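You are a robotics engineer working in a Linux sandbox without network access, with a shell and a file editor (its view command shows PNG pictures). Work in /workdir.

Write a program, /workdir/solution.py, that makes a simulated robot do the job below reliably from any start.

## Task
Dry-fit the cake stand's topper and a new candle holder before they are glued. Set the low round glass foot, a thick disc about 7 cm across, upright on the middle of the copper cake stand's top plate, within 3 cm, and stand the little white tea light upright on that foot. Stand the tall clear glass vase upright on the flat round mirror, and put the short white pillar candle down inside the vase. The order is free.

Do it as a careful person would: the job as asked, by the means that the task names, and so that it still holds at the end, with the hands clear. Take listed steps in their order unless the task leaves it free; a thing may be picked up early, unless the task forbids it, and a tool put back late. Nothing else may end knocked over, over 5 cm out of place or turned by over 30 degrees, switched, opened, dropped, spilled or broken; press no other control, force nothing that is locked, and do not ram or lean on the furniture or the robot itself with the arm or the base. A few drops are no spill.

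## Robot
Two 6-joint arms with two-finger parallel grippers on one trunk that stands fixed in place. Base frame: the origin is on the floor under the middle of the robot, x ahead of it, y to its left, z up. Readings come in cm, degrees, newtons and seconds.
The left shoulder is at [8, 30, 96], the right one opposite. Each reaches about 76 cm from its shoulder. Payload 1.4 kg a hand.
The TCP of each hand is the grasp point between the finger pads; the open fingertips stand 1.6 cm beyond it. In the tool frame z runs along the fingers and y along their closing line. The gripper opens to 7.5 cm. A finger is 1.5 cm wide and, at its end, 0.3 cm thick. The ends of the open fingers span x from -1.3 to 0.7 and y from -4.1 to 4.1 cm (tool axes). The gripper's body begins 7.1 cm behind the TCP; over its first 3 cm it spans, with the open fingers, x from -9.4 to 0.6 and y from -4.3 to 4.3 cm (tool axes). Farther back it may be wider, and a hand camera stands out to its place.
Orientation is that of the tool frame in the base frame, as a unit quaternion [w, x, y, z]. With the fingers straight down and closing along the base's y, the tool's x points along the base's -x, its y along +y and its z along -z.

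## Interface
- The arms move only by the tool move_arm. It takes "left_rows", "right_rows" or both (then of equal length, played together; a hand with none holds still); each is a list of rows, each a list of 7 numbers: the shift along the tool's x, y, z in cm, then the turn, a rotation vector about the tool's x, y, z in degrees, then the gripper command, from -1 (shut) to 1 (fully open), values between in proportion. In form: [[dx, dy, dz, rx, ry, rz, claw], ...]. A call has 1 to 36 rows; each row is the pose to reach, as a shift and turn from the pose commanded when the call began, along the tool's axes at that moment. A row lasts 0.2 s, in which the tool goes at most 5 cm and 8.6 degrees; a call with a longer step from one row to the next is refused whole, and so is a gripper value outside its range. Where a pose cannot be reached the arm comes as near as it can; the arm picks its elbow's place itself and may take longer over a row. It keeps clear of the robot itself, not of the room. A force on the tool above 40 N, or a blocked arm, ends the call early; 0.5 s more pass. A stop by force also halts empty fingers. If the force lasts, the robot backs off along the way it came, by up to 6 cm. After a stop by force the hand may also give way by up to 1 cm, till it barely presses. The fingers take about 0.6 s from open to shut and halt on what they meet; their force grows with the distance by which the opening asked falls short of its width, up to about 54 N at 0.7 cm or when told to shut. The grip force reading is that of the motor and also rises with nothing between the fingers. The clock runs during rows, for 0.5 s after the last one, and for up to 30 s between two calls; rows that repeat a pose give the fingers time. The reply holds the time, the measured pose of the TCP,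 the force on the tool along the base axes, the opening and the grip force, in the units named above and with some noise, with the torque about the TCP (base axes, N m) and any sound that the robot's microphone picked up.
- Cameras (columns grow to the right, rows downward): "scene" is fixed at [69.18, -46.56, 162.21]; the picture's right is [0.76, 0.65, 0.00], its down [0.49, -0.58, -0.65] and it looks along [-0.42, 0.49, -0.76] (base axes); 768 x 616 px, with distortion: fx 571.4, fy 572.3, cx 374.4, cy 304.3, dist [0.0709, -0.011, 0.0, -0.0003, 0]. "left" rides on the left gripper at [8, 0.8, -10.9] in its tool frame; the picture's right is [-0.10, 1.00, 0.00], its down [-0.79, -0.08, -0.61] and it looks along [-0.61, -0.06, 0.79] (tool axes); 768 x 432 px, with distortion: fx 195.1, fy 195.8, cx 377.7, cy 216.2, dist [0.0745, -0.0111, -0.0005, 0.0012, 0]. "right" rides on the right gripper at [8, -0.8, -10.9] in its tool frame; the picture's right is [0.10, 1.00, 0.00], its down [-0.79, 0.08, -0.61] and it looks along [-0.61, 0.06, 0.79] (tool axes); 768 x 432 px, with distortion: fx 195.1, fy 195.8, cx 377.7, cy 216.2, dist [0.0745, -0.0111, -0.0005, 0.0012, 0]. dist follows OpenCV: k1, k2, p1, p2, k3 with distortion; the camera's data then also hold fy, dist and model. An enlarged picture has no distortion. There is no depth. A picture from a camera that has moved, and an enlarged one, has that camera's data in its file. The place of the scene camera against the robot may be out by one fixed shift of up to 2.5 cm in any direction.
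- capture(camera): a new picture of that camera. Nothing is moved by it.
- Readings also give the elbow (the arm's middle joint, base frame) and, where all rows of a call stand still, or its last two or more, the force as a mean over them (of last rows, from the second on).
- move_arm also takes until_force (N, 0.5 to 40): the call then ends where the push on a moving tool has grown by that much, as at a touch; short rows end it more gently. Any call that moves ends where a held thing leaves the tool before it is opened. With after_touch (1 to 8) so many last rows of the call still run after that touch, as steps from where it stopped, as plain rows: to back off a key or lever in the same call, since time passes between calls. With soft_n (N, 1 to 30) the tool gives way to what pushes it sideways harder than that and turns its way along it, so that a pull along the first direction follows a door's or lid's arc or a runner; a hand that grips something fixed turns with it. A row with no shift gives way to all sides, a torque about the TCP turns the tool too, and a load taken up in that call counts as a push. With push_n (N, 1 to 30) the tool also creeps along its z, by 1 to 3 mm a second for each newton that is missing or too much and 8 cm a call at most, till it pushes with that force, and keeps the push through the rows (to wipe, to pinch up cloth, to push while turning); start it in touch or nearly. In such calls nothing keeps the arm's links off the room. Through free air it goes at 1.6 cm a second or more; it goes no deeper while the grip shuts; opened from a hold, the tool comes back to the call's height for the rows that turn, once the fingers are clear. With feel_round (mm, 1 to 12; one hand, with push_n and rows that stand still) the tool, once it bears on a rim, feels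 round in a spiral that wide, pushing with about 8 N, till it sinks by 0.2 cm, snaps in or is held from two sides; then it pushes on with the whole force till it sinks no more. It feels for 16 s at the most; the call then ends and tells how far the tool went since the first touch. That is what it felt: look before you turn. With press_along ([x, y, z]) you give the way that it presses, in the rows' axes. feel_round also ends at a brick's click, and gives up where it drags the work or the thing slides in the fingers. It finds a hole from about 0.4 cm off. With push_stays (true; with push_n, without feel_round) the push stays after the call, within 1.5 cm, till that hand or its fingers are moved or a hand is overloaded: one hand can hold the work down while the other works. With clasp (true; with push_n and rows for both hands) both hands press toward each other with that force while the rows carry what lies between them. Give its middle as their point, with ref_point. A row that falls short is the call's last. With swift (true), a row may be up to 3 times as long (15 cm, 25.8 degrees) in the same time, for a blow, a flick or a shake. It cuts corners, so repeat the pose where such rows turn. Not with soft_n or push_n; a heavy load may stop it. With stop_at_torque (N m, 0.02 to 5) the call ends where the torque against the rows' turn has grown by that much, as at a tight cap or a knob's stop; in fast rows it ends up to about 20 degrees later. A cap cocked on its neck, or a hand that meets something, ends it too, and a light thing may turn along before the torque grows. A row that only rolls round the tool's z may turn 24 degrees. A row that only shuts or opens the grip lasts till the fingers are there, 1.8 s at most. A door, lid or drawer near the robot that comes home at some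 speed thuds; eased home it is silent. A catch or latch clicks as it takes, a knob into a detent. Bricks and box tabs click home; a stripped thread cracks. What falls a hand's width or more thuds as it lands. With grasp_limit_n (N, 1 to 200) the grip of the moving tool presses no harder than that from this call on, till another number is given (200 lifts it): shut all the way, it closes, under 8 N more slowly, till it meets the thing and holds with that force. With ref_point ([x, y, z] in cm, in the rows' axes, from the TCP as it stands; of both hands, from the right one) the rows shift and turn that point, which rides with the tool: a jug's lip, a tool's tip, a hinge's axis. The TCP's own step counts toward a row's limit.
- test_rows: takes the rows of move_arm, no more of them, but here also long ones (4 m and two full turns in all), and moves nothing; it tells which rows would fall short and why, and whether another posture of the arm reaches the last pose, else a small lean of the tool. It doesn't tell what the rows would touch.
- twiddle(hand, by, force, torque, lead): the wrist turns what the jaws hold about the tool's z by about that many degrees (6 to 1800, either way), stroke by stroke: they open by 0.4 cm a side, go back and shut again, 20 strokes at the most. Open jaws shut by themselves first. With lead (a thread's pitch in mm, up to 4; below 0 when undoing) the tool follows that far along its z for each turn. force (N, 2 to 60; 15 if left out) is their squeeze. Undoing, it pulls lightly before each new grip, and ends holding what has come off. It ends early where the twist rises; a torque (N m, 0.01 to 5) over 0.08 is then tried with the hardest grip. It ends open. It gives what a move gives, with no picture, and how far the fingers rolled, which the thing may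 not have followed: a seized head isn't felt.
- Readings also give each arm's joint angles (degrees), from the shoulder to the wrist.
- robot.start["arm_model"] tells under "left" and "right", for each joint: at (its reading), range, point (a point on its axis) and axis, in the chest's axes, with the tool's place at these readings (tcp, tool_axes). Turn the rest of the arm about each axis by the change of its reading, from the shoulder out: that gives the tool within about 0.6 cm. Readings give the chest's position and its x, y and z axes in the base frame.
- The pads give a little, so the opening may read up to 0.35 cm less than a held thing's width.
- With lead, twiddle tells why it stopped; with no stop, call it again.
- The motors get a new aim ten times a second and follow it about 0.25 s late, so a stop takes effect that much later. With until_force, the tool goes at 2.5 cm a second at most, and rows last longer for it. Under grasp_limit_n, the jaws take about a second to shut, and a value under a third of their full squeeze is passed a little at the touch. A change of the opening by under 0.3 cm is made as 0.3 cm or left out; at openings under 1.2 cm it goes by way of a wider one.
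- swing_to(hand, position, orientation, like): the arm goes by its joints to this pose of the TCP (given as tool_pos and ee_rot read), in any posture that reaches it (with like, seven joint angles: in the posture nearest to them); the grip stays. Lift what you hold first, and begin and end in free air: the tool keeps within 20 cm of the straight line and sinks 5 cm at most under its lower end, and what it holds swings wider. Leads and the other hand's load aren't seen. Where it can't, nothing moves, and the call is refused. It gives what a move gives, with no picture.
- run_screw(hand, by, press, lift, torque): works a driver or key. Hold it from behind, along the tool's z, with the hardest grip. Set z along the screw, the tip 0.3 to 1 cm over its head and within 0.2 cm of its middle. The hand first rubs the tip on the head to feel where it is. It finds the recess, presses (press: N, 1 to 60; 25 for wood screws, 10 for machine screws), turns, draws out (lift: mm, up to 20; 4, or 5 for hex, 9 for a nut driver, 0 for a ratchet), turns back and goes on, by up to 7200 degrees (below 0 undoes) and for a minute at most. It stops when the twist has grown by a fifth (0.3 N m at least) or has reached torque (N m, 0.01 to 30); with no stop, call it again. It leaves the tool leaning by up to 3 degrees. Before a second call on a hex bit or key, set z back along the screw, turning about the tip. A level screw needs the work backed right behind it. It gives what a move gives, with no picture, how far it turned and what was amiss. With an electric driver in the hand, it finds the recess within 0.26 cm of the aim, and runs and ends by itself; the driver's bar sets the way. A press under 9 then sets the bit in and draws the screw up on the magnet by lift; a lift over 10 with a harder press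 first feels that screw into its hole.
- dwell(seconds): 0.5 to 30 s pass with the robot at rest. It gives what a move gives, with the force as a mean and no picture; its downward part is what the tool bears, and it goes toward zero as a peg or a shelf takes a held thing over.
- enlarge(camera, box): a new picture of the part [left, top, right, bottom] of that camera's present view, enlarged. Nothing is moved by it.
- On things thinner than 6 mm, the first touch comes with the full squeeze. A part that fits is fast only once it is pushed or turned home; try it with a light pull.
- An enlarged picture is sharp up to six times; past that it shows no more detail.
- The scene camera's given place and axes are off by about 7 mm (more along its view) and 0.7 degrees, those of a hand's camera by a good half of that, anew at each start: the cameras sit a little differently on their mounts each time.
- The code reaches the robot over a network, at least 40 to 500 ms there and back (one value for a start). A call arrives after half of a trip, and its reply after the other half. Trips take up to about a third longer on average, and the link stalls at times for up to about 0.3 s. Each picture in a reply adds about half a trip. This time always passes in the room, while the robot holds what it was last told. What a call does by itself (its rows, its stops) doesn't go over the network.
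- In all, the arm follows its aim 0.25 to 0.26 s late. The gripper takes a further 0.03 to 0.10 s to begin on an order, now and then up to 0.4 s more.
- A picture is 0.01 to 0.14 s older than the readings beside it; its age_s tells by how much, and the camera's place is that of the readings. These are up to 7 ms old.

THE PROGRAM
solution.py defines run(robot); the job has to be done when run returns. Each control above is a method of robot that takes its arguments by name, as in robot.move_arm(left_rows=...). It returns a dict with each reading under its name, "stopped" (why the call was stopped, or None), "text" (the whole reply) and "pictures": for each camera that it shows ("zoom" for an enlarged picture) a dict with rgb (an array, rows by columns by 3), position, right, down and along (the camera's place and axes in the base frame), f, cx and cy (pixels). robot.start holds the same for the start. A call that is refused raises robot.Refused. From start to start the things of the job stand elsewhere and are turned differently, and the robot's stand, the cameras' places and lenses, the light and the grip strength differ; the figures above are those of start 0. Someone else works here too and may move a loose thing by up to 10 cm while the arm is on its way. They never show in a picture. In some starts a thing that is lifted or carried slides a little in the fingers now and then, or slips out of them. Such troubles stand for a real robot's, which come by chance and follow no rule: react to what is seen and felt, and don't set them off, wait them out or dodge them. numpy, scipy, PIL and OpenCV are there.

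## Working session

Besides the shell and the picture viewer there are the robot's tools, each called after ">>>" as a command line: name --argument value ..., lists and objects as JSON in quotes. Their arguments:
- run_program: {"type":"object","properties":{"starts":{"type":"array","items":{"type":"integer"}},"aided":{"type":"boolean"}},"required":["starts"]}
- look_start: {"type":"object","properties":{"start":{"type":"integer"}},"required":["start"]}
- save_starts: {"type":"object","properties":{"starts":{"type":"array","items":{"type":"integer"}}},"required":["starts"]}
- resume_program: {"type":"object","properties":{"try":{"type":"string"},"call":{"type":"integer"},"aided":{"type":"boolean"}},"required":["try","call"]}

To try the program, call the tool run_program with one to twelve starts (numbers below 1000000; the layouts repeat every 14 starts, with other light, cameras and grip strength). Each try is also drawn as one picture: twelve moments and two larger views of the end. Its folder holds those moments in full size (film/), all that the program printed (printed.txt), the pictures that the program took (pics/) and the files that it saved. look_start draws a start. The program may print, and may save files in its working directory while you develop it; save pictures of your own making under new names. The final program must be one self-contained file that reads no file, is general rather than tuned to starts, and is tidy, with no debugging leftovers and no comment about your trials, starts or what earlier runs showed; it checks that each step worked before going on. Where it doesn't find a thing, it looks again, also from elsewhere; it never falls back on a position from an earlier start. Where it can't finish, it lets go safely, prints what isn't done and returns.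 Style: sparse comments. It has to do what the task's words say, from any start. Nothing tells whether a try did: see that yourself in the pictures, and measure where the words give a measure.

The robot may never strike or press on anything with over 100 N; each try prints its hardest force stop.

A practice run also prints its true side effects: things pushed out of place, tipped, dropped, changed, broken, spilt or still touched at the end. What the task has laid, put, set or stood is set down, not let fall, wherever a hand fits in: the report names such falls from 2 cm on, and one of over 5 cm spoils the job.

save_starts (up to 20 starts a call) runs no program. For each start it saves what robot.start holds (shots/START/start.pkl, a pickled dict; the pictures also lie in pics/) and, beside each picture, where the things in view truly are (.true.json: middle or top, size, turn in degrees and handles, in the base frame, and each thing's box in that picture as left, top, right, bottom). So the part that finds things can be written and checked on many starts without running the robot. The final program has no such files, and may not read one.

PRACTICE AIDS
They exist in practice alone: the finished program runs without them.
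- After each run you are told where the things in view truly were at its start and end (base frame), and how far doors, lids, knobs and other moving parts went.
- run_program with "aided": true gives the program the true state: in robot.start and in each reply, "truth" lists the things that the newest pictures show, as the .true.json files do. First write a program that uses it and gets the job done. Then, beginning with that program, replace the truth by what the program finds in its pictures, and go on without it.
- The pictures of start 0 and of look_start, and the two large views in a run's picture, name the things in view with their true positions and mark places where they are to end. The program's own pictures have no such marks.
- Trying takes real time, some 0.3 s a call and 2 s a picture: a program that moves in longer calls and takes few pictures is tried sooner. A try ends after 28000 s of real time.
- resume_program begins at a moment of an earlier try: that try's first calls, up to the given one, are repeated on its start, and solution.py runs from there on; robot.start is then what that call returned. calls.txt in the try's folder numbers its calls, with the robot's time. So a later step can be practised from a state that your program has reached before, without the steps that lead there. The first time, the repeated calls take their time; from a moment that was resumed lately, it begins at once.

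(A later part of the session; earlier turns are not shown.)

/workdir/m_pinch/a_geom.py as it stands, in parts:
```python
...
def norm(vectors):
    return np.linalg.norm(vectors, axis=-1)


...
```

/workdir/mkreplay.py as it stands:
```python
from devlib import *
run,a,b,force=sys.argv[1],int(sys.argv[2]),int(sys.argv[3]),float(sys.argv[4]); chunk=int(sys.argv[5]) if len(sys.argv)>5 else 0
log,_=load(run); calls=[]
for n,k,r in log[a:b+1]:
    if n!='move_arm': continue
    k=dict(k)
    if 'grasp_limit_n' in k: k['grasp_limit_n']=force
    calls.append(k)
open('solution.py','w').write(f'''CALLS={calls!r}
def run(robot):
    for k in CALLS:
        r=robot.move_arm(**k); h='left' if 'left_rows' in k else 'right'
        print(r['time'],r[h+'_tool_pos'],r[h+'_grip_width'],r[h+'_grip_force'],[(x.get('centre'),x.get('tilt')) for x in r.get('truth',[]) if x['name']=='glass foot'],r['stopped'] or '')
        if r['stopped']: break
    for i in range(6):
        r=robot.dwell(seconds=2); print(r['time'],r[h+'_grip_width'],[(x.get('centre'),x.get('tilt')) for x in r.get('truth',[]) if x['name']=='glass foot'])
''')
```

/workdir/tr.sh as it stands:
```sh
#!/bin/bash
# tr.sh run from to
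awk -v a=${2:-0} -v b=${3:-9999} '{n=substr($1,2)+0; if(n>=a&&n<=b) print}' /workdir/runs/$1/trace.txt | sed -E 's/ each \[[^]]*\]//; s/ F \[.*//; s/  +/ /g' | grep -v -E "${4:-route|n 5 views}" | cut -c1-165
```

>>> resume_program --try "029_start7" --call 142 --aided true

```text
start 7: the program ran to its end; ended at 183 s after 10 calls; force stops 0; side effects: vase foot is still touched; picture: runs/030_start7/film.png
truly, at the start (base frame, cm): glass foot middle [63.4, 19.2, 77.2], turned 71.0 degrees; cake stand's top plate top [45.4, 27.4, 97.6], turned -45.0 degrees; tea light middle [32.7, -1.6, 77.8], turned 7.0 degrees; glass foot's top top [63.4, 19.2, 78.5], turned 71.0 degrees; glass vase middle [52.9, -18.8, 85.0], turned 28.0 degrees; round mirror top [49.5, 0.0, 76.3], turned -45.0 degrees; short pillar candle middle [69.9, 0.4, 80.7], turned -138.0 degrees; cake stand middle [45.5, 27.2, 87.5], turned -45.0 degrees; loaded glue stick middle [53.8, 42.8, 77.6], slid to 0.0 (shut 0.0, open 9.6); glue gun middle [62.3, 46.3, 77.3], turned -9.0 degrees; glue gun trigger middle [60.3, 45.8, 77.3], turned to -0.0 degrees (shut 0.0, open 17.0); wire stand middle [66.4, 42.8, 77.4], turned to -0.0 degrees (shut 0.0, open 75.0); bead trim middle [48.9, 14.1, 77.2]; round mirror middle [49.5, 0.0, 76.1], turned -45.0 degrees; tall candle holder middle [72.1, 44.0, 87.8], turned -5.0 degrees; short candle holder middle [71.5, 35.0, 85.8], turned -25.0 degrees
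truly, at the end (base frame, cm): glass foot middle [45.2, 27.6, 102.5], turned 30.0 degrees; cake stand's top plate top [45.4, 27.4, 97.6], turned -45.0 degrees; tea light middle [32.7, -1.6, 77.8], turned 7.0 degrees; glass foot's top top [45.3, 27.7, 103.8], turned 30.0 degrees; glass vase middle [49.4, 0.2, 85.3], turned 55.0 degrees; round mirror top [49.5, 0.0, 76.3], turned -45.0 degrees; short pillar candle middle [69.9, 0.4, 80.7], turned -138.0 degrees; cake stand middle [45.5, 27.2, 87.5], turned -45.0 degrees; bead trim middle [48.9, 14.1, 77.2]; loaded glue stick middle [53.8, 42.8, 77.6], slid to 0.0 (shut 0.0, open 9.6); short candle holder middle [71.5, 35.0, 85.8], turned -25.0 degrees; glue gun middle [62.3, 46.3, 77.3], turned -9.0 degrees; glue gun trigger middle [60.3, 45.8, 77.3], turned to -0.0 degrees (shut 0.0, open 17.0); tall candle holder middle [72.1, 44.0, 87.8], turned -5.0 degrees; round mirror middle [49.5, 0.0, 76.1], turned -45.0 degrees; ribbon spool middle [77.7, 28.2, 78.9], turned -45.0 degrees
truly, parts that move: loaded glue stick slides from 0 (shut) to 96 (open) mm: 0 at the start, 0 to 0 on the way, 0 at the end; glue gun trigger turns from 0 (shut) to 17 (open) degrees: -0 at the start, -0 to -0 on the way, -0 at the end; wire stand turns from 0 (shut) to 75 (open) degrees: -0 at the start, -0 to -0 on the way, -0 at the end
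156.9 [63.09, 18.62, 77.72] 7.06 12.1 [([63.5, 19.1, 77.2], 0)] 
159.4 [62.45, 18.77, 79.24] 7.06 13.1 [([62.9, 19.3, 78.6], 2)] 
161.2 [63.11, 18.54, 80.76] 7.06 11.7 [([63.5, 19.1, 80.1], 0)] 
167.9 [44.61, 27.38, 103.73] 6.86 10.4 [([45.3, 27.5, 102.6], 6)] 
170.5 6.86 [([45.3, 27.5, 102.6], 6)]
173.0 6.86 [([45.3, 27.6, 102.6], 6)]
175.6 6.86 [([45.3, 27.6, 102.6], 6)]
178.1 6.86 [([45.3, 27.6, 102.6], 6)]
180.7 6.86 [([45.3, 27.6, 102.6], 6)]
183.2 6.86 [([45.2, 27.6, 102.5], 7)]
```

```bash
cd /workdir && python3 mkreplay.py 029_start7 143 146 30; sed -i 's/range(6)/range(2)/' solution.py mkreplay.py
```

```text
(no output)
```

>>> resume_program --try "029_start7" --call 142 --aided true

```text
start 7: the program ran to its end; ended at 173 s after 6 calls; force stops 0; side effects: vase foot is still touched; picture: runs/031_start7/film.png
truly, at the start (base frame, cm): glass foot middle [63.4, 19.2, 77.2], turned 71.0 degrees; cake stand's top plate top [45.4, 27.4, 97.6], turned -45.0 degrees; tea light middle [32.7, -1.6, 77.8], turned 7.0 degrees; glass foot's top top [63.4, 19.2, 78.5], turned 71.0 degrees; glass vase middle [52.9, -18.8, 85.0], turned 28.0 degrees; round mirror top [49.5, 0.0, 76.3], turned -45.0 degrees; short pillar candle middle [69.9, 0.4, 80.7], turned -138.0 degrees; cake stand middle [45.5, 27.2, 87.5], turned -45.0 degrees; loaded glue stick middle [53.8, 42.8, 77.6], slid to 0.0 (shut 0.0, open 9.6); glue gun middle [62.3, 46.3, 77.3], turned -9.0 degrees; glue gun trigger middle [60.3, 45.8, 77.3], turned to -0.0 degrees (shut 0.0, open 17.0); wire stand middle [66.4, 42.8, 77.4], turned to -0.0 degrees (shut 0.0, open 75.0); bead trim middle [48.9, 14.1, 77.2]; round mirror middle [49.5, 0.0, 76.1], turned -45.0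 degrees; tall candle holder middle [72.1, 44.0, 87.8], turned -5.0 degrees; short candle holder middle [71.5, 35.0, 85.8], turned -25.0 degrees
truly, at the end (base frame, cm): glass foot middle [45.2, 27.4, 103.0], turned 32.0 degrees; cake stand's top plate top [45.4, 27.4, 97.6], turned -45.0 degrees; tea light middle [32.7, -1.6, 77.8], turned 7.0 degrees; glass foot's top top [45.3, 27.4, 104.2], turned 32.0 degrees; glass vase middle [49.4, 0.2, 85.3], turned 55.0 degrees; round mirror top [49.5, 0.0, 76.3], turned -45.0 degrees; short pillar candle middle [69.9, 0.4, 80.7], turned -138.0 degrees; cake stand middle [45.5, 27.2, 87.5], turned -45.0 degrees; bead trim middle [48.9, 14.1, 77.2]; loaded glue stick middle [53.8, 42.8, 77.6], slid to 0.0 (shut 0.0, open 9.6); glue gun switch middle [57.3, 44.4, 79.0], slid to 0.6 (shut 0.0, open 0.6); short candle holder middle [71.5, 35.0, 85.8], turned -25.0 degrees; glue gun middle [62.3, 46.3, 77.3], turned -9.0 degrees; tall candle holder middle [72.1, 44.0, 87.8], turned -5.0 degrees; wire stand middle [66.4, 42.8, 77.4], turned to -0.0 degrees (shut 0.0, open 75.0); round mirror middle [49.5, 0.0, 76.1], turned -45.0 degrees
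truly, parts that move: loaded glue stick slides from 0 (shut) to 96 (open) mm: 0 at the start, 0 to 0 on the way, 0 at the end; glue gun trigger turns from 0 (shut) to 17 (open) degrees: -0 at the start, -0 to -0 on the way, -0 at the end; wire stand turns from 0 (shut) to 75 (open) degrees: -0 at the start, -0 to -0 on the way, -0 at the end; glue gun switch slides from 0 (shut) to 6 (open) mm: 6 at the start, 6 to 6 on the way, 6 at the end
156.8 [63.11, 18.6, 77.71] 7.03 27.2 [([63.6, 19.1, 77.2], 0)] 
159.1 [62.58, 18.75, 79.43] 7.03 26.8 [([63.0, 19.3, 78.7], 2)] 
160.9 [62.94, 18.65, 80.51] 7.03 27.0 [([63.4, 19.2, 79.8], 1)] 
167.6 [44.63, 27.43, 103.71] 7.03 26.7 [([45.3, 27.4, 103.0], 1)] 
170.2 7.03 [([45.3, 27.4, 103.0], 1)]
172.7 7.03 [([45.2, 27.4, 103.0], 1)]
```

```bash
cd /workdir && python3 mkreplay.py 029_start7 143 146 6
```

```text
(no output)
```

>>> resume_program --try "029_start7" --call 142 --aided true

```text
start 7: the program ran to its end; ended at 173 s after 6 calls; force stops 0; side effects: vase foot is still touched; picture: runs/032_start7/film.png
truly, at the start (base frame, cm): glass foot middle [63.4, 19.2, 77.2], turned 71.0 degrees; cake stand's top plate top [45.4, 27.4, 97.6], turned -45.0 degrees; tea light middle [32.7, -1.6, 77.8], turned 7.0 degrees; glass foot's top top [63.4, 19.2, 78.5], turned 71.0 degrees; glass vase middle [52.9, -18.8, 85.0], turned 28.0 degrees; round mirror top [49.5, 0.0, 76.3], turned -45.0 degrees; short pillar candle middle [69.9, 0.4, 80.7], turned -138.0 degrees; cake stand middle [45.5, 27.2, 87.5], turned -45.0 degrees; loaded glue stick middle [53.8, 42.8, 77.6], slid to 0.0 (shut 0.0, open 9.6); glue gun middle [62.3, 46.3, 77.3], turned -9.0 degrees; glue gun trigger middle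 [60.3, 45.8, 77.3], turned to -0.0 degrees (shut 0.0, open 17.0); wire stand middle [66.4, 42.8, 77.4], turned to -0.0 degrees (shut 0.0, open 75.0); bead trim middle [48.9, 14.1, 77.2]; round mirror middle [49.5, 0.0, 76.1], turned -45.0 degrees; tall candle holder middle [72.1, 44.0, 87.8], turned -5.0 degrees; short candle holder middle [71.5, 35.0, 85.8], turned -25.0 degrees
truly, at the end (base frame, cm): glass foot middle [45.2, 27.4, 103.0], turned 31.0 degrees; cake stand's top plate top [45.4, 27.4, 97.6], turned -45.0 degrees; tea light middle [32.7, -1.6, 77.8], turned 7.0 degrees; glass foot's top top [45.2, 27.3, 104.2], turned 31.0 degrees; glass vase middle [49.4, 0.2, 85.3], turned 55.0 degrees; round mirror top [49.5, 0.0, 76.3], turned -45.0 degrees; short pillar candle middle [69.9, 0.4, 80.7], turned -138.0 degrees; cake stand middle [45.5, 27.2, 87.5], turned -45.0 degrees; bead trim middle [48.9, 14.1, 77.2]; loaded glue stick middle [53.8, 42.8, 77.6], slid to 0.0 (shut 0.0, open 9.6); glue gun switch middle [57.3, 44.4, 79.0], slid to 0.6 (shut 0.0, open 0.6); short candle holder middle [71.5, 35.0, 85.8], turned -25.0 degrees; glue gun middle [62.3, 46.3, 77.3], turned -9.0 degrees; tall candle holder middle [72.1, 44.0, 87.8], turned -5.0 degrees; wire stand middle [66.4, 42.8, 77.4], turned to -0.0 degrees (shut 0.0, open 75.0); round mirror middle [49.5, 0.0, 76.1], turned -45.0 degrees
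truly, parts that move: loaded glue stick slides from 0 (shut) to 96 (open) mm: 0 at the start, 0 to 0 on the way, 0 at the end; glue gun trigger turns from 0 (shut) to 17 (open) degrees: -0 at the start, -0 to -0 on the way, -0 at the end; wire stand turns from 0 (shut) to 75 (open) degrees: -0 at the start, -0 to -0 on the way, -0 at the end; glue gun switch slides from 0 (shut) to 6 (open) mm: 6 at the start, 6 to 6 on the way, 6 at the end
157.5 [63.07, 18.58, 77.71] 7.08 6.8 [([63.5, 19.1, 77.2], 0)] 
159.8 [62.59, 18.69, 79.38] 7.08 6.6 [([63.0, 19.2, 78.7], 2)] 
161.6 [63.17, 18.48, 80.9] 7.08 6.8 [([63.6, 19.0, 80.2], 0)] 
168.3 [44.63, 27.35, 103.67] 7.08 6.5 [([45.2, 27.3, 103.0], 1)] 
170.9 7.08 [([45.2, 27.3, 103.0], 1)]
173.5 7.08 [([45.2, 27.3, 103.0], 1)]
```

```bash
cd /workdir && python3 mkreplay.py 029_start7 143 146 17
```

```text
(no output)
```

>>> resume_program --try "029_start7" --call 142 --aided true

```text
start 7: the program ran to its end; ended at 173 s after 6 calls; force stops 0; side effects: vase foot is still touched; picture: runs/033_start7/film.png
truly, at the start (base frame, cm): glass foot middle [63.4, 19.2, 77.2], turned 71.0 degrees; cake stand's top plate top [45.4, 27.4, 97.6], turned -45.0 degrees; tea light middle [32.7, -1.6, 77.8], turned 7.0 degrees; glass foot's top top [63.4, 19.2, 78.5], turned 71.0 degrees; glass vase middle [52.9, -18.8, 85.0], turned 28.0 degrees; round mirror top [49.5, 0.0, 76.3], turned -45.0 degrees; short pillar candle middle [69.9, 0.4, 80.7], turned -138.0 degrees; cake stand middle [45.5, 27.2, 87.5], turned -45.0 degrees; loaded glue stick middle [53.8, 42.8, 77.6], slid to 0.0 (shut 0.0, open 9.6); glue gun middle [62.3, 46.3, 77.3], turned -9.0 degrees; glue gun trigger middle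 [60.3, 45.8, 77.3], turned to -0.0 degrees (shut 0.0, open 17.0); wire stand middle [66.4, 42.8, 77.4], turned to -0.0 degrees (shut 0.0, open 75.0); bead trim middle [48.9, 14.1, 77.2]; round mirror middle [49.5, 0.0, 76.1], turned -45.0 degrees; tall candle holder middle [72.1, 44.0, 87.8], turned -5.0 degrees; short candle holder middle [71.5, 35.0, 85.8], turned -25.0 degrees
truly, at the end (base frame, cm): glass foot middle [45.2, 27.4, 103.0], turned 31.0 degrees; cake stand's top plate top [45.4, 27.4, 97.6], turned -45.0 degrees; tea light middle [32.7, -1.6, 77.8], turned 7.0 degrees; glass foot's top top [45.2, 27.4, 104.2], turned 31.0 degrees; glass vase middle [49.4, 0.2, 85.3], turned 55.0 degrees; round mirror top [49.5, 0.0, 76.3], turned -45.0 degrees; short pillar candle middle [69.9, 0.4, 80.7], turned -138.0 degrees; cake stand middle [45.5, 27.2, 87.5], turned -45.0 degrees; bead trim middle [48.9, 14.1, 77.2]; loaded glue stick middle [53.8, 42.8, 77.6], slid to 0.0 (shut 0.0, open 9.6); glue gun switch middle [57.3, 44.4, 79.0], slid to 0.6 (shut 0.0, open 0.6); short candle holder middle [71.5, 35.0, 85.8], turned -25.0 degrees; glue gun middle [62.3, 46.3, 77.3], turned -9.0 degrees; tall candle holder middle [72.1, 44.0, 87.8], turned -5.0 degrees; wire stand middle [66.4, 42.8, 77.4], turned to -0.0 degrees (shut 0.0, open 75.0); round mirror middle [49.5, 0.0, 76.1], turned -45.0 degrees
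truly, parts that move: loaded glue stick slides from 0 (shut) to 96 (open) mm: 0 at the start, 0 to 0 on the way, 0 at the end; glue gun trigger turns from 0 (shut) to 17 (open) degrees: -0 at the start, -0 to -0 on the way, -0 at the end; wire stand turns from 0 (shut) to 75 (open) degrees: -0 at the start, -0 to -0 on the way, -0 at the end; glue gun switch slides from 0 (shut) to 6 (open) mm: 6 at the start, 6 to 6 on the way, 6 at the end
156.9 [63.08, 18.6, 77.71] 7.06 12.1 [([63.5, 19.1, 77.2], 0)] 
159.4 [62.66, 18.85, 79.49] 7.06 13.1 [([63.1, 19.2, 78.8], 2)] 
161.2 [63.04, 18.58, 80.61] 7.06 11.7 [([63.5, 19.1, 79.9], 0)] 
168.1 [44.63, 27.41, 103.71] 7.06 12.0 [([45.2, 27.4, 103.0], 1)] 
170.7 7.06 [([45.2, 27.4, 103.0], 1)]
173.2 7.06 [([45.2, 27.4, 103.0], 1)]
```

```bash
cd /workdir && cat > dev/endure.py <<'E'
import numpy as np
from scipy.spatial.transform import Rotation
np.set_printoptions(linewidth=200, suppress=True, precision=2)
FORCES=(30,10)
def run(robot):
    r=robot.start; h='left'
    def pose(): 
        T=np.eye(4); T[:3,3]=r[h+'_tool_pos']; T[:3,:3]=Rotation.from_quat(np.roll(r[h+'_ee_rot'],-1)).as_matrix(); return T
    def foot():
        x=[x for x in r.get('truth',[]) if x['name']=='glass foot']
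        return (np.array(x[0]['centre']),x[0]['tilt']) if x else (np.full(3,np.nan),0)
    P0=pose(); aim=P0.copy(); aim[2,3]-=0.8; A0=aim.copy(); f0=np.array([63.4,19.2,77.2])
    def go(points,g,**k):
        nonlocal r,aim
        rows=[]; cur=aim[:3,3].copy(); rv=np.degrees(Rotation.from_matrix(aim[:3,:3].T@A0[:3,:3]).as_rotvec())
        for p in points:
            q=A0[:3,3]+p; n=max(2,int(np.linalg.norm(q-cur)/1.2)+1)
            rows+=[[*(aim[:3,:3].T@(cur+(q-cur)*(i+1)/n-aim[:3,3])),*rv,g] for i in range(n)]; cur=q
        r=robot.move_arm(left_rows=rows,**k); aim=A0.copy(); aim[:3,3]=cur
        if r['stopped']: aim=pose()
        return not r['stopped']
    d=np.zeros(3); up=np.array([0,0,5.]); side=np.array([-1,-9,0.])
    for c in range(24):
        F=FORCES[c%len(FORCES)]; go([d],-1,grasp_limit_n=F); s=[f'F{F} w{r[h+"_grip_width"]}']; z0=pose()[2,3]-foot()[0][2]; ok=True
        for pts in ([d+up],[d+up+side],[d+up],[d+up+side],[d+up]):
            ok=go(pts,-1); s.append(f'{r[h+"_grip_width"]}/{pose()[2,3]-foot()[0][2]-z0:.1f}/{foot()[1]}' if ok else 'SLIP')
            if not ok: break
        print(c,*s,foot() if not ok else '')
        if ok: go([d+[0,0,.8]],-1); go([d+[0,0,.8]],1); go([d+up],1)
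        else: go([aim[:3,3]-A0[:3,3]+[0,0,2]],1)
        d=(foot()[0]-f0)*[1,1,0]
        if foot()[1]>20 or not np.linalg.norm(d)<14: break
        go([d+up],1); go([d],1)
E
cp dev/endure.py solution.py
```

```text
(no output)
```

>>> resume_program --try "029_start7" --call 142 --aided true

```text
start 7: the program ran to its end; ended at 677 s after 264 calls; force stops 0; side effects: holder short was pushed out of place; cake stand is still touched; holder short is still touched; picture: runs/034_start7/film.png
truly, at the start (base frame, cm): glass foot middle [63.4, 19.2, 77.2], turned 71.0 degrees; cake stand's top plate top [45.4, 27.4, 97.6], turned -45.0 degrees; tea light middle [32.7, -1.6, 77.8], turned 7.0 degrees; glass foot's top top [63.4, 19.2, 78.5], turned 71.0 degrees; glass vase middle [52.9, -18.8, 85.0], turned 28.0 degrees; round mirror top [49.5, 0.0, 76.3], turned -45.0 degrees; short pillar candle middle [69.9, 0.4, 80.7], turned -138.0 degrees; cake stand middle [45.5, 27.2, 87.5], turned -45.0 degrees; loaded glue stick middle [53.8, 42.8, 77.6], slid to 0.0 (shut 0.0, open 9.6); glue gun middle [62.3, 46.3, 77.3], turned -9.0 degrees; glue gun trigger middle [60.3, 45.8, 77.3], turned to -0.0 degrees (shut 0.0, open 17.0); wire stand middle [66.4, 42.8, 77.4], turned to -0.0 degrees (shut 0.0, open 75.0); bead trim middle [48.9, 14.1, 77.2]; round mirror middle [49.5, 0.0, 76.1], turned -45.0 degrees; tall candle holder middle [72.1, 44.0, 87.8], turned -5.0 degrees; short candle holder middle [71.5, 35.0, 85.8], turned -25.0 degrees
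truly, at the end (base frame, cm): glass foot middle [66.8, 21.5, 77.2], turned 77.0 degrees; cake stand's top plate top [45.9, 27.7, 97.8], turned -60.0 degrees; tea light middle [32.7, -1.6, 77.8], turned 7.0 degrees; glass foot's top top [66.8, 21.5, 78.5], turned 77.0 degrees; glass vase middle [49.2, -0.1, 85.3], turned 57.0 degrees; short pillar candle middle [69.9, 0.4, 80.7], turned -138.0 degrees; short candle holder middle [72.8, 36.5, 85.8], turned -58.0 degrees; ribbon spool middle [77.7, 28.2, 78.9], turned -45.0 degrees; wire stand middle [66.4, 42.8, 77.4], turned to -0.0 degrees (shut 0.0, open 75.0); tall candle holder middle [72.4, 45.1, 87.8], turned -2.0 degrees; glue gun middle [62.3, 46.3, 77.3], turned -9.0 degrees; glue gun switch middle [57.3, 44.4, 79.0], slid to 0.6 (shut 0.0, open 0.6); loaded glue stick middle [53.8, 42.8, 77.6], slid to 0.0 (shut 0.0, open 9.6); gem middle [77.1, 11.5, 76.7], turned -122.0 degrees; cake stand middle [45.5, 27.6, 87.7], turned -60.0 degrees; cut-glass bowl middle [89.5, 37.5, 78.4], turned -45.0 degrees
truly, parts that move: loaded glue stick slides from 0 (shut) to 96 (open) mm: 0 at the start, 0 to 0 on the way, 0 at the end; glue gun trigger turns from 0 (shut) to 17 (open) degrees: -0 at the start, -0 to -0 on the way, -0 at the end; wire stand turns from 0 (shut) to 75 (open) degrees: -0 at the start, -0 to -0 on the way, -0 at the end; glue gun switch slides from 0 (shut) to 6 (open) mm: 6 at the start, 6 to 6 on the way, 6 at the end
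0 F30 w7.03 7.03/0.2/3 7.03/0.2/2 7.03/0.2/3 7.03/0.2/2 7.03/0.2/3 
1 F10 w0.0 0.0/0.2/0 0.0/1.6/0 0.0/0.5/0 0.0/1.7/0 0.0/0.6/0 
2 F30 w4.94 1.5/-0.4/0 0.0/0.5/0 0.0/0.1/0 0.0/1.1/0 0.0/0.8/0 
3 F10 w0.0 0.0/0.8/0 0.0/1.8/0 0.0/0.9/0 0.0/1.8/0 0.0/0.9/0 
4 F30 w0.0 0.0/0.3/0 0.0/2.0/0 0.0/0.3/0 0.0/1.6/0 0.0/0.9/0 
5 F10 w0.0 0.0/0.6/0 0.0/1.3/0 0.0/0.8/0 0.0/1.5/0 0.0/0.9/0 
6 F30 w0.0 0.0/0.7/0 0.0/0.9/0 0.0/0.6/0 0.0/2.0/0 0.0/0.7/0 
7 F10 w0.0 0.0/0.5/0 0.0/1.5/0 0.0/0.7/0 0.0/1.8/0 0.0/0.9/0 
8 F30 w0.0 0.0/1.1/0 0.0/3.3/0 0.0/2.8/0 0.0/3.8/0 0.0/2.7/0 
9 F10 w0.0 0.0/0.4/0 0.0/2.0/0 0.0/0.9/0 0.0/1.2/0 0.0/1.0/0 
10 F30 w0.0 0.0/0.3/0 0.0/2.0/0 0.0/1.2/0 0.0/1.9/0 0.0/1.1/0 
11 F10 w0.0 0.0/0.6/0 0.0/1.6/0 0.0/0.7/0 0.0/1.7/0 0.0/1.1/0 
12 F30 w0.0 0.0/0.0/0 0.0/1.9/0 0.0/0.7/0 0.0/2.1/0 0.0/0.9/0 
13 F10 w0.0 0.0/0.5/0 0.0/1.9/0 0.0/0.5/0 0.0/1.8/0 0.0/1.3/0 
14 F30 w0.0 0.0/0.5/0 0.0/1.2/0 0.0/1.0/0 0.0/2.0/0 0.0/0.7/0 
15 F10 w0.0 0.0/0.2/0 0.0/1.5/0 0.0/1.2/0 0.0/1.6/0 0.0/1.1/0 
16 F30 w0.0 0.0/0.5/0 0.0/1.4/0 0.0/1.0/0 0.0/1.3/0 0.0/1.0/0 
17 F10 w0.0 0.0/0.4/0 0.0/1.8/0 0.0/0.8/0 0.0/1.0/0 0.0/0.7/0 
18 F30 w0.0 0.0/1.0/0 0.0/1.2/0 0.0/1.1/0 0.0/1.5/0 0.0/1.0/0 
19 F10 w0.0 0.0/0.4/0 0.0/1.1/0 0.0/1.3/0 0.0/1.9/0 0.0/1.5/0 
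20 F30 w0.06 0.06/0.7/0 0.05/1.3/0 0.05/0.6/0 0.05/1.9/0 0.05/1.2/0 
21 F10 w0.0 0.0/0.6/0 0.0/1.6/0 0.0/0.9/0 0.0/2.0/0 0.0/1.3/0 
22 F30 w0.0 0.0/0.5/0 0.0/1.3/0 0.0/1.4/0 0.0/2.0/0 0.0/1.2/0 
23 F10 w0.0 0.0/0.3/0 0.0/1.8/0 0.0/1.0/0 0.0/1.6/0 0.0/1.0/0
```

```bash
cd /workdir && for r in 029_start3 029_start7; do ./tr.sh $r 0 9999 'n 5 views|tie|sight|route' | grep -A22 "aim vase" | grep -A21 "aim vase" | awk '/hold pillar/{f=1} f' | head -22; grep -A16 "hold pillar" runs/$r/trace.txt | grep -E "fingers|LETGO|glide" | cut -c1-120; done
```

```text
[370]    glide err [-0.08  0.26  0.09] z 104.6 F [-2.1, 1.0, -4.7]
[372]    glide err [ 0.06 -0.06 -0.11] z 100.2 F [4.1, -5.1, 0.6]
[373]    glide err [ 0.19 -0.21  0.58] z 94.1 F [-1.5, 0.9, -0.7]
[374]    fingers (6.26,) 5.53 0.1 moved [0.04 0.03 0.02] 
[375]    fingers (4.6000000000000005,) 5.42 51.1 moved [-0.    0.   -0.01] 
[376]    fingers (0,) 5.42 51.6 moved [0. 0. 0.] 
[377]    glide err [ 0.   -0.03 -0.31] z 95.3 F [-1.5, 1.1, -2.2]
[379]    fingers (6.27,) 6.22 0.0 moved [ 0.16 -0.24  0.37] 
[380]    fingers (4.6000000000000005,) 4.62 0.0 moved [ 0.14 -0.09  0.8 ] 
[381]    glide err [ 0.    0.01 -0.11] z 99.5 F [-4.7, 5.8, -2.1]
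[381]   LETGO pillar candle off [ 0.1 -0.3  0. ] tilt 0
[289]    glide err [-0.35  0.27  0.06] z 104.7 F [4.9, -2.7, 0.0]
[291]    glide err [-0.07  0.01  0.4 ] z 100.3 F [1.0, 0.8, -0.1]
[292]    glide err [ 0.   -0.07  0.81] z 94.1 F [1.3, -1.6, 1.6]
[293]    fingers (6.2299999999999995,) 6.18 0.1 moved [ 0.51 -0.23  0.63] 
[294]    fingers (4.6000000000000005,) 4.58 0.1 moved [-0.02 -0.04  0.01] 
[295]    glide err [ 0.06  0.06 -0.37] z 99.1 F [0.2, -0.6, -2.8]
[295]   LETGO pillar candle off [ 0.  -0.2  0. ] tilt 0
[300]    fingers (7.5,) 7.5 0.1 moved [-0.18  0.06 -0.06] 
```

```bash
cd /workdir && ls && wc -l m/* && cat build.py && cat m/j_job.py
```

```text
build.py
cache
dev
devlib.py
m
m_pinch
mkcache.py
mkreplay.py
mont.py
o1
o2
pics
reach.py
reg0.py
runs
shots
solution.py
src
start0
t.py
t10.py
t11.py
t12.py
t13.py
t14.py
t15.py
t16.py
t2.py
t3.py
t4.py
t5.py
t6.py
t7.py
t8.py
t9.py
tab.py
tplan.py
tr.sh
v
   68 m/a_geom.py
   64 m/b_kin.py
  110 m/c_room.py
  145 m/d_view.py
  194 m/e_arm.py
  143 m/f_plan.py
  126 m/g_calib.py
   76 m/h_find.py
  119 m/i_eyes.py
  259 m/j_job.py
 1304 total
import sys,re,glob
def build(extra=()):
    out=[]
    for f in sorted(glob.glob('/workdir/m/[a-z]_*.py'))+list(extra):
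        s=re.sub(r'^from [a-z]_\w+ import \*\n','',open(f).read(),flags=re.M)
        out.append(s.strip('\n'))
    return '\n\n\n'.join(out)+'\n'
if __name__=='__main__': open('/workdir/solution.py','w').write(build(sys.argv[1:]))
from i_eyes import *
# ---------------------------------------------------------------- the job

ATTEMPTS = 12
MOVES = 10


def above(pose, height):
    return shift(height * Z) @ pose


def holds(arm):
    least, most = arm.grip.width
    return least < arm.read("grip_width") < most and arm.read("grip_force") > 5


def check_grip(arm, thing):
    if not holds(arm):
        raise Trouble(f"the fingers do not hold the {thing.name}")


class Job:
    def __init__(self, robot):
        self.room = Room()
        self.arms = [Arm(robot, hand, self.room) for hand in HANDS]
        self.eyes = Eyes(robot, self.room, self.arms)
        self.troubles = (Trouble, robot.Refused)
        self.origin = None

    def inspect(self, arm, thing):
        """Looks at a thing, the load and the tall things around; gives a shift of the aim, or None if any was moved."""
        room, eyes = self.room, self.eyes
        wide = eyes.hand_view(arm)
        if arm.load:
            arm.load.pose = arm.pose @ arm.hold
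        close = eyes.close_views(arm, wide, thing, arm.load or thing)
        if arm.load:
            measure_hold(arm, close)
        seen = eyes.locate(thing, close)
        loose = [other for other in (room.vase, room.candle)
                 if other not in (thing, arm.load) and other in room.undone() and not other.missing]
        if not seen and thing.place[2] < TABLE + 2:
            wide, loose = enlarged(arm.robot, arm.hand, wide, thing.box(11), 2), [thing, *loose]
        if loose and eyes.notice_moves(loose, [wide, eyes.scene_view()]):
            return None
        if not (seen or arm.load):
            raise Trouble(f"the {thing.name} is not where it was")
        return shift(aim_error(thing, close[0], arm.sure))

    def reach_for(self, move):
        """Brings the fingers to a thing; gives its pose as the hand sees it, or None if things were moved."""
        arm, thing, grip = move.arm, move.thing, move.grip
        arm.grip = grip
        arm.set_fingers(grip.opening)
        arm.travel(above(thing.pose @ move.grasp, grip.rise))
        arm.settle(above(thing.pose @ move.grasp, grip.rise), 0.5)
        nudge = self.inspect(arm, thing)
        if nudge is None:
            return None
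        goal = nudge @ thing.pose @ move.grasp
        arm.glide(above(goal, 0.73 * grip.rise))
        arm.settle(above(goal, 0.73 * grip.rise))
        arm.glide(above(goal, -grip.press))
        if not grip.press and norm((arm.pose - goal)[:3, 3]) < 1.7:
            arm.settle(goal, tries=2)
        if norm((arm.pose - goal)[:3, 3]) > 1.1:
            raise Trouble(f"the fingers did not get to the {thing.name}")
        return nudge @ thing.pose

    def take(self, move, pose):
        arm, thing = move.arm, move.thing
        hold = inv(arm.pose) @ pose
        arm.set_fingers(0, arm.grip.force)
        check_grip(arm, thing)
        hold[1, 3] = inv(move.grasp)[1, 3]
        arm.load, arm.hold, self.origin = thing, hold, thing.pose
        lifted = above(arm.pose, arm.grip.hover + 0.2)
        arm.glide(lifted)
        arm.settle(lifted, 0.5)
        check_grip(arm, thing)

    def bring(self, arm, support):
        """Carries the load over the support; gives the pose that sets it down and the height of the hand above that."""
        for _ in range(4):
            cost, grasp = best_release(arm, arm.load, support, inv(arm.hold))
            if cost == np.inf:
                break
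            over = above(*release_poses(support, arm.grip, grasp))
            arm.travel(over)
            arm.settle(over, 0.5)
            check_grip(arm, arm.load)
            before = arm.hold
            nudge = self.inspect(arm, support)
            if nudge is not None:
                goal, rise = release_poses(support, arm.grip, grasp @ before @ inv(arm.hold))
                return nudge @ goal, rise
        raise Trouble(f"the {arm.load.name} cannot be brought to the {support.name}")

    def lower(self, arm, goal, rise):
        """Lowers the load in stages, and comes up again if it is held up on the way."""
        arm.glide(above(goal, rise - 1.2))
        arm.settle(above(goal, rise - 1.2))
        for height in sorted({max(0.2, rise - 2 * arm.grip.hover), 0.2}, reverse=True):
            arm.glide(above(goal, height))
            if arm.pose[2, 3] > goal[2, 3] + height + 1.8:
                arm.glide(above(goal, rise))
                raise Trouble(f"the {arm.load.name} does not go down")
        check_grip(arm, arm.load)

    def set_down(self, arm, goal):
        """Hands the load's weight to what is under it, lets go and lifts the hand."""
        arm.lag = np.zeros(6)
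        arm.glide(above(goal, -0.5))
        pose = arm.pose
        arm.set_fingers(min(arm.grip.opening, arm.read("grip_width") + 3))
        self.leave(arm, pose)

    def let_down(self, arm):
        """Opens a little in the vase's mouth and feels that the load is gone; fingers that jam there try higher up."""
        for _ in range(4):
            pose = arm.pose
            arm.set_fingers(arm.read("grip_width") + 0.85)
            arm.set_fingers(arm.grip.width[0] - 0.3)
            if not holds(arm):
                return self.leave(arm, pose)
            arm.set_fingers(0)
            arm.glide(above(pose, 0.6))
            arm.settle(above(pose, 0.6))
        raise Trouble(f"the {arm.load.name} does not leave the fingers")

    def leave(self, arm, pose):
        arm.load.pose = shift((pose @ arm.hold)[:3, 3])
        arm.load, arm.lag = None, np.zeros(6)
        arm.glide(above(pose, arm.grip.rise))

    def deliver(self, arm):
        thing, support = arm.load, self.room.goals[arm.load]
        goal, rise = self.bring(arm, support)
        self.lower(arm, goal, rise)
        if support.mouth:
            self.let_down(arm)
        else:
            self.set_down(arm, goal)
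        thing.pose[2, 3] = support.top[2]
        self.check_placed(thing, self.eyes.close_views(arm, self.eyes.hand_view(arm), thing))

    def push(self, move, pose):
        arm, thing = move.arm, move.thing
        thing.pose = shift(move.push) @ thing.pose
        arm.glide(above(shift(move.push) @ pose @ move.grasp, -move.grip.press))
        arm.lag = np.zeros(6)
        arm.withdraw()
        if not self.eyes.locate(thing, self.eyes.close_views(arm, self.eyes.hand_view(arm), thing), 4):
            raise Trouble(f"the {thing.name} is not seen where it was pushed")

    def carry_out(self, move):
        for other in self.arms:
            if other is not move.arm:
                other.park()
        pose = self.reach_for(move)
        if pose is not None and move.push is not None:
            self.push(move, pose)
        elif pose is not None:
            self.take(move, pose)
            self.deliver(move.arm)

    def check_placed(self, thing, views):
        support = self.room.goals[thing]
        if not (self.eyes.locate(thing, views) and thing.stands_on(support)):
            raise Trouble(f"the {thing.name} is not seen on the {support.name}")

    def put_back(self, arm):
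        grip = arm.grip
        goals = self.origin @ HEADINGS @ inv(arm.hold)
        goal = goals[stance_costs(arm, goals, grip.rise, grip.opening, [arm.load], arm.load).argmin()]
        arm.travel(above(goal, grip.rise))
        arm.settle(above(goal, grip.rise), 0.5)
        self.set_down(arm, goal)

    def recover(self, arm):
        """Brings an arm to rest; a load that it still holds goes back to where it stood."""
        if arm.load and holds(arm):
            arm.withdraw()
            self.put_back(arm)
        elif arm.load:
            thing, arm.load = arm.load, None
            thing.pose, thing.missing = shift([*(arm.pose @ arm.hold)[:2, 3], TABLE]), True
        if arm.read("grip_width") > arm.opening + 0.3:
            arm.set_fingers(min(OPEN, arm.read("grip_width") + 2))
        arm.withdraw()
        arm.park()
        arm.set_fingers(OPEN)

    def take_stock(self):
        """Finds all things anew, with the arms out of the way."""
        room, eyes = self.room, self.eyes
        if eyes.chart is None:
            return eyes.survey()
        for arm in self.arms:
            self.recover(arm)
        views = eyes.look_around()
        for thing in room.things:
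            lost = thing.missing or thing in room.needed and not (
                eyes.locate(thing, views) or eyes.locate(thing, eyes.scene_close(thing)))
            # Glare can hide the clear foot on the copper plate.
            if lost and not eyes.search(thing, views) and not (thing is room.foot and thing.stands_on(room.stand)):
                thing.missing = True

    def confirm(self):
        """Looks at the finished work with both hands clear of it."""
        for arm in self.arms:
            arm.park()
        for thing in (self.room.vase, self.room.candle, self.room.light):
            self.check_placed(thing, self.eyes.scene_close(thing))

    def advance(self):
        """Makes the next move; tells whether there was one."""
        move = next_move(self.arms, self.room)
        if not move:
            unseen = [thing.name for thing in self.room.needed if thing.missing]
            if unseen:
                raise Trouble("not seen: " + ", ".join(unseen))
            return False
        try:
            if not move.arm:
                raise Trouble(f"no hand has room to get at the {move.thing.name}")
            self.carry_out(move)
        except self.troubles:
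            move.thing.mishaps += 1
            raise
        return True

    def attempt(self):
        self.take_stock()
        if any(thing.missing for thing in self.room.things):
            self.take_stock()
        for moves in range(MOVES):
            if not self.advance():
                return self.confirm() if moves and not self.room.undone() else None
        raise Trouble("the things do not stay in place")

    def work(self):
        for _ in range(ATTEMPTS):
            try:
                self.attempt()
                break
            except self.troubles as trouble:
                print(trouble)
        for arm in self.arms:
            try:
                self.recover(arm)
            except self.troubles as trouble:
                print(trouble)
        for thing in self.room.undone():
            print(f"not done: the {thing.name} is not seen on the {self.room.goals[thing].name}")


def run(robot):
    Job(robot).work()
```

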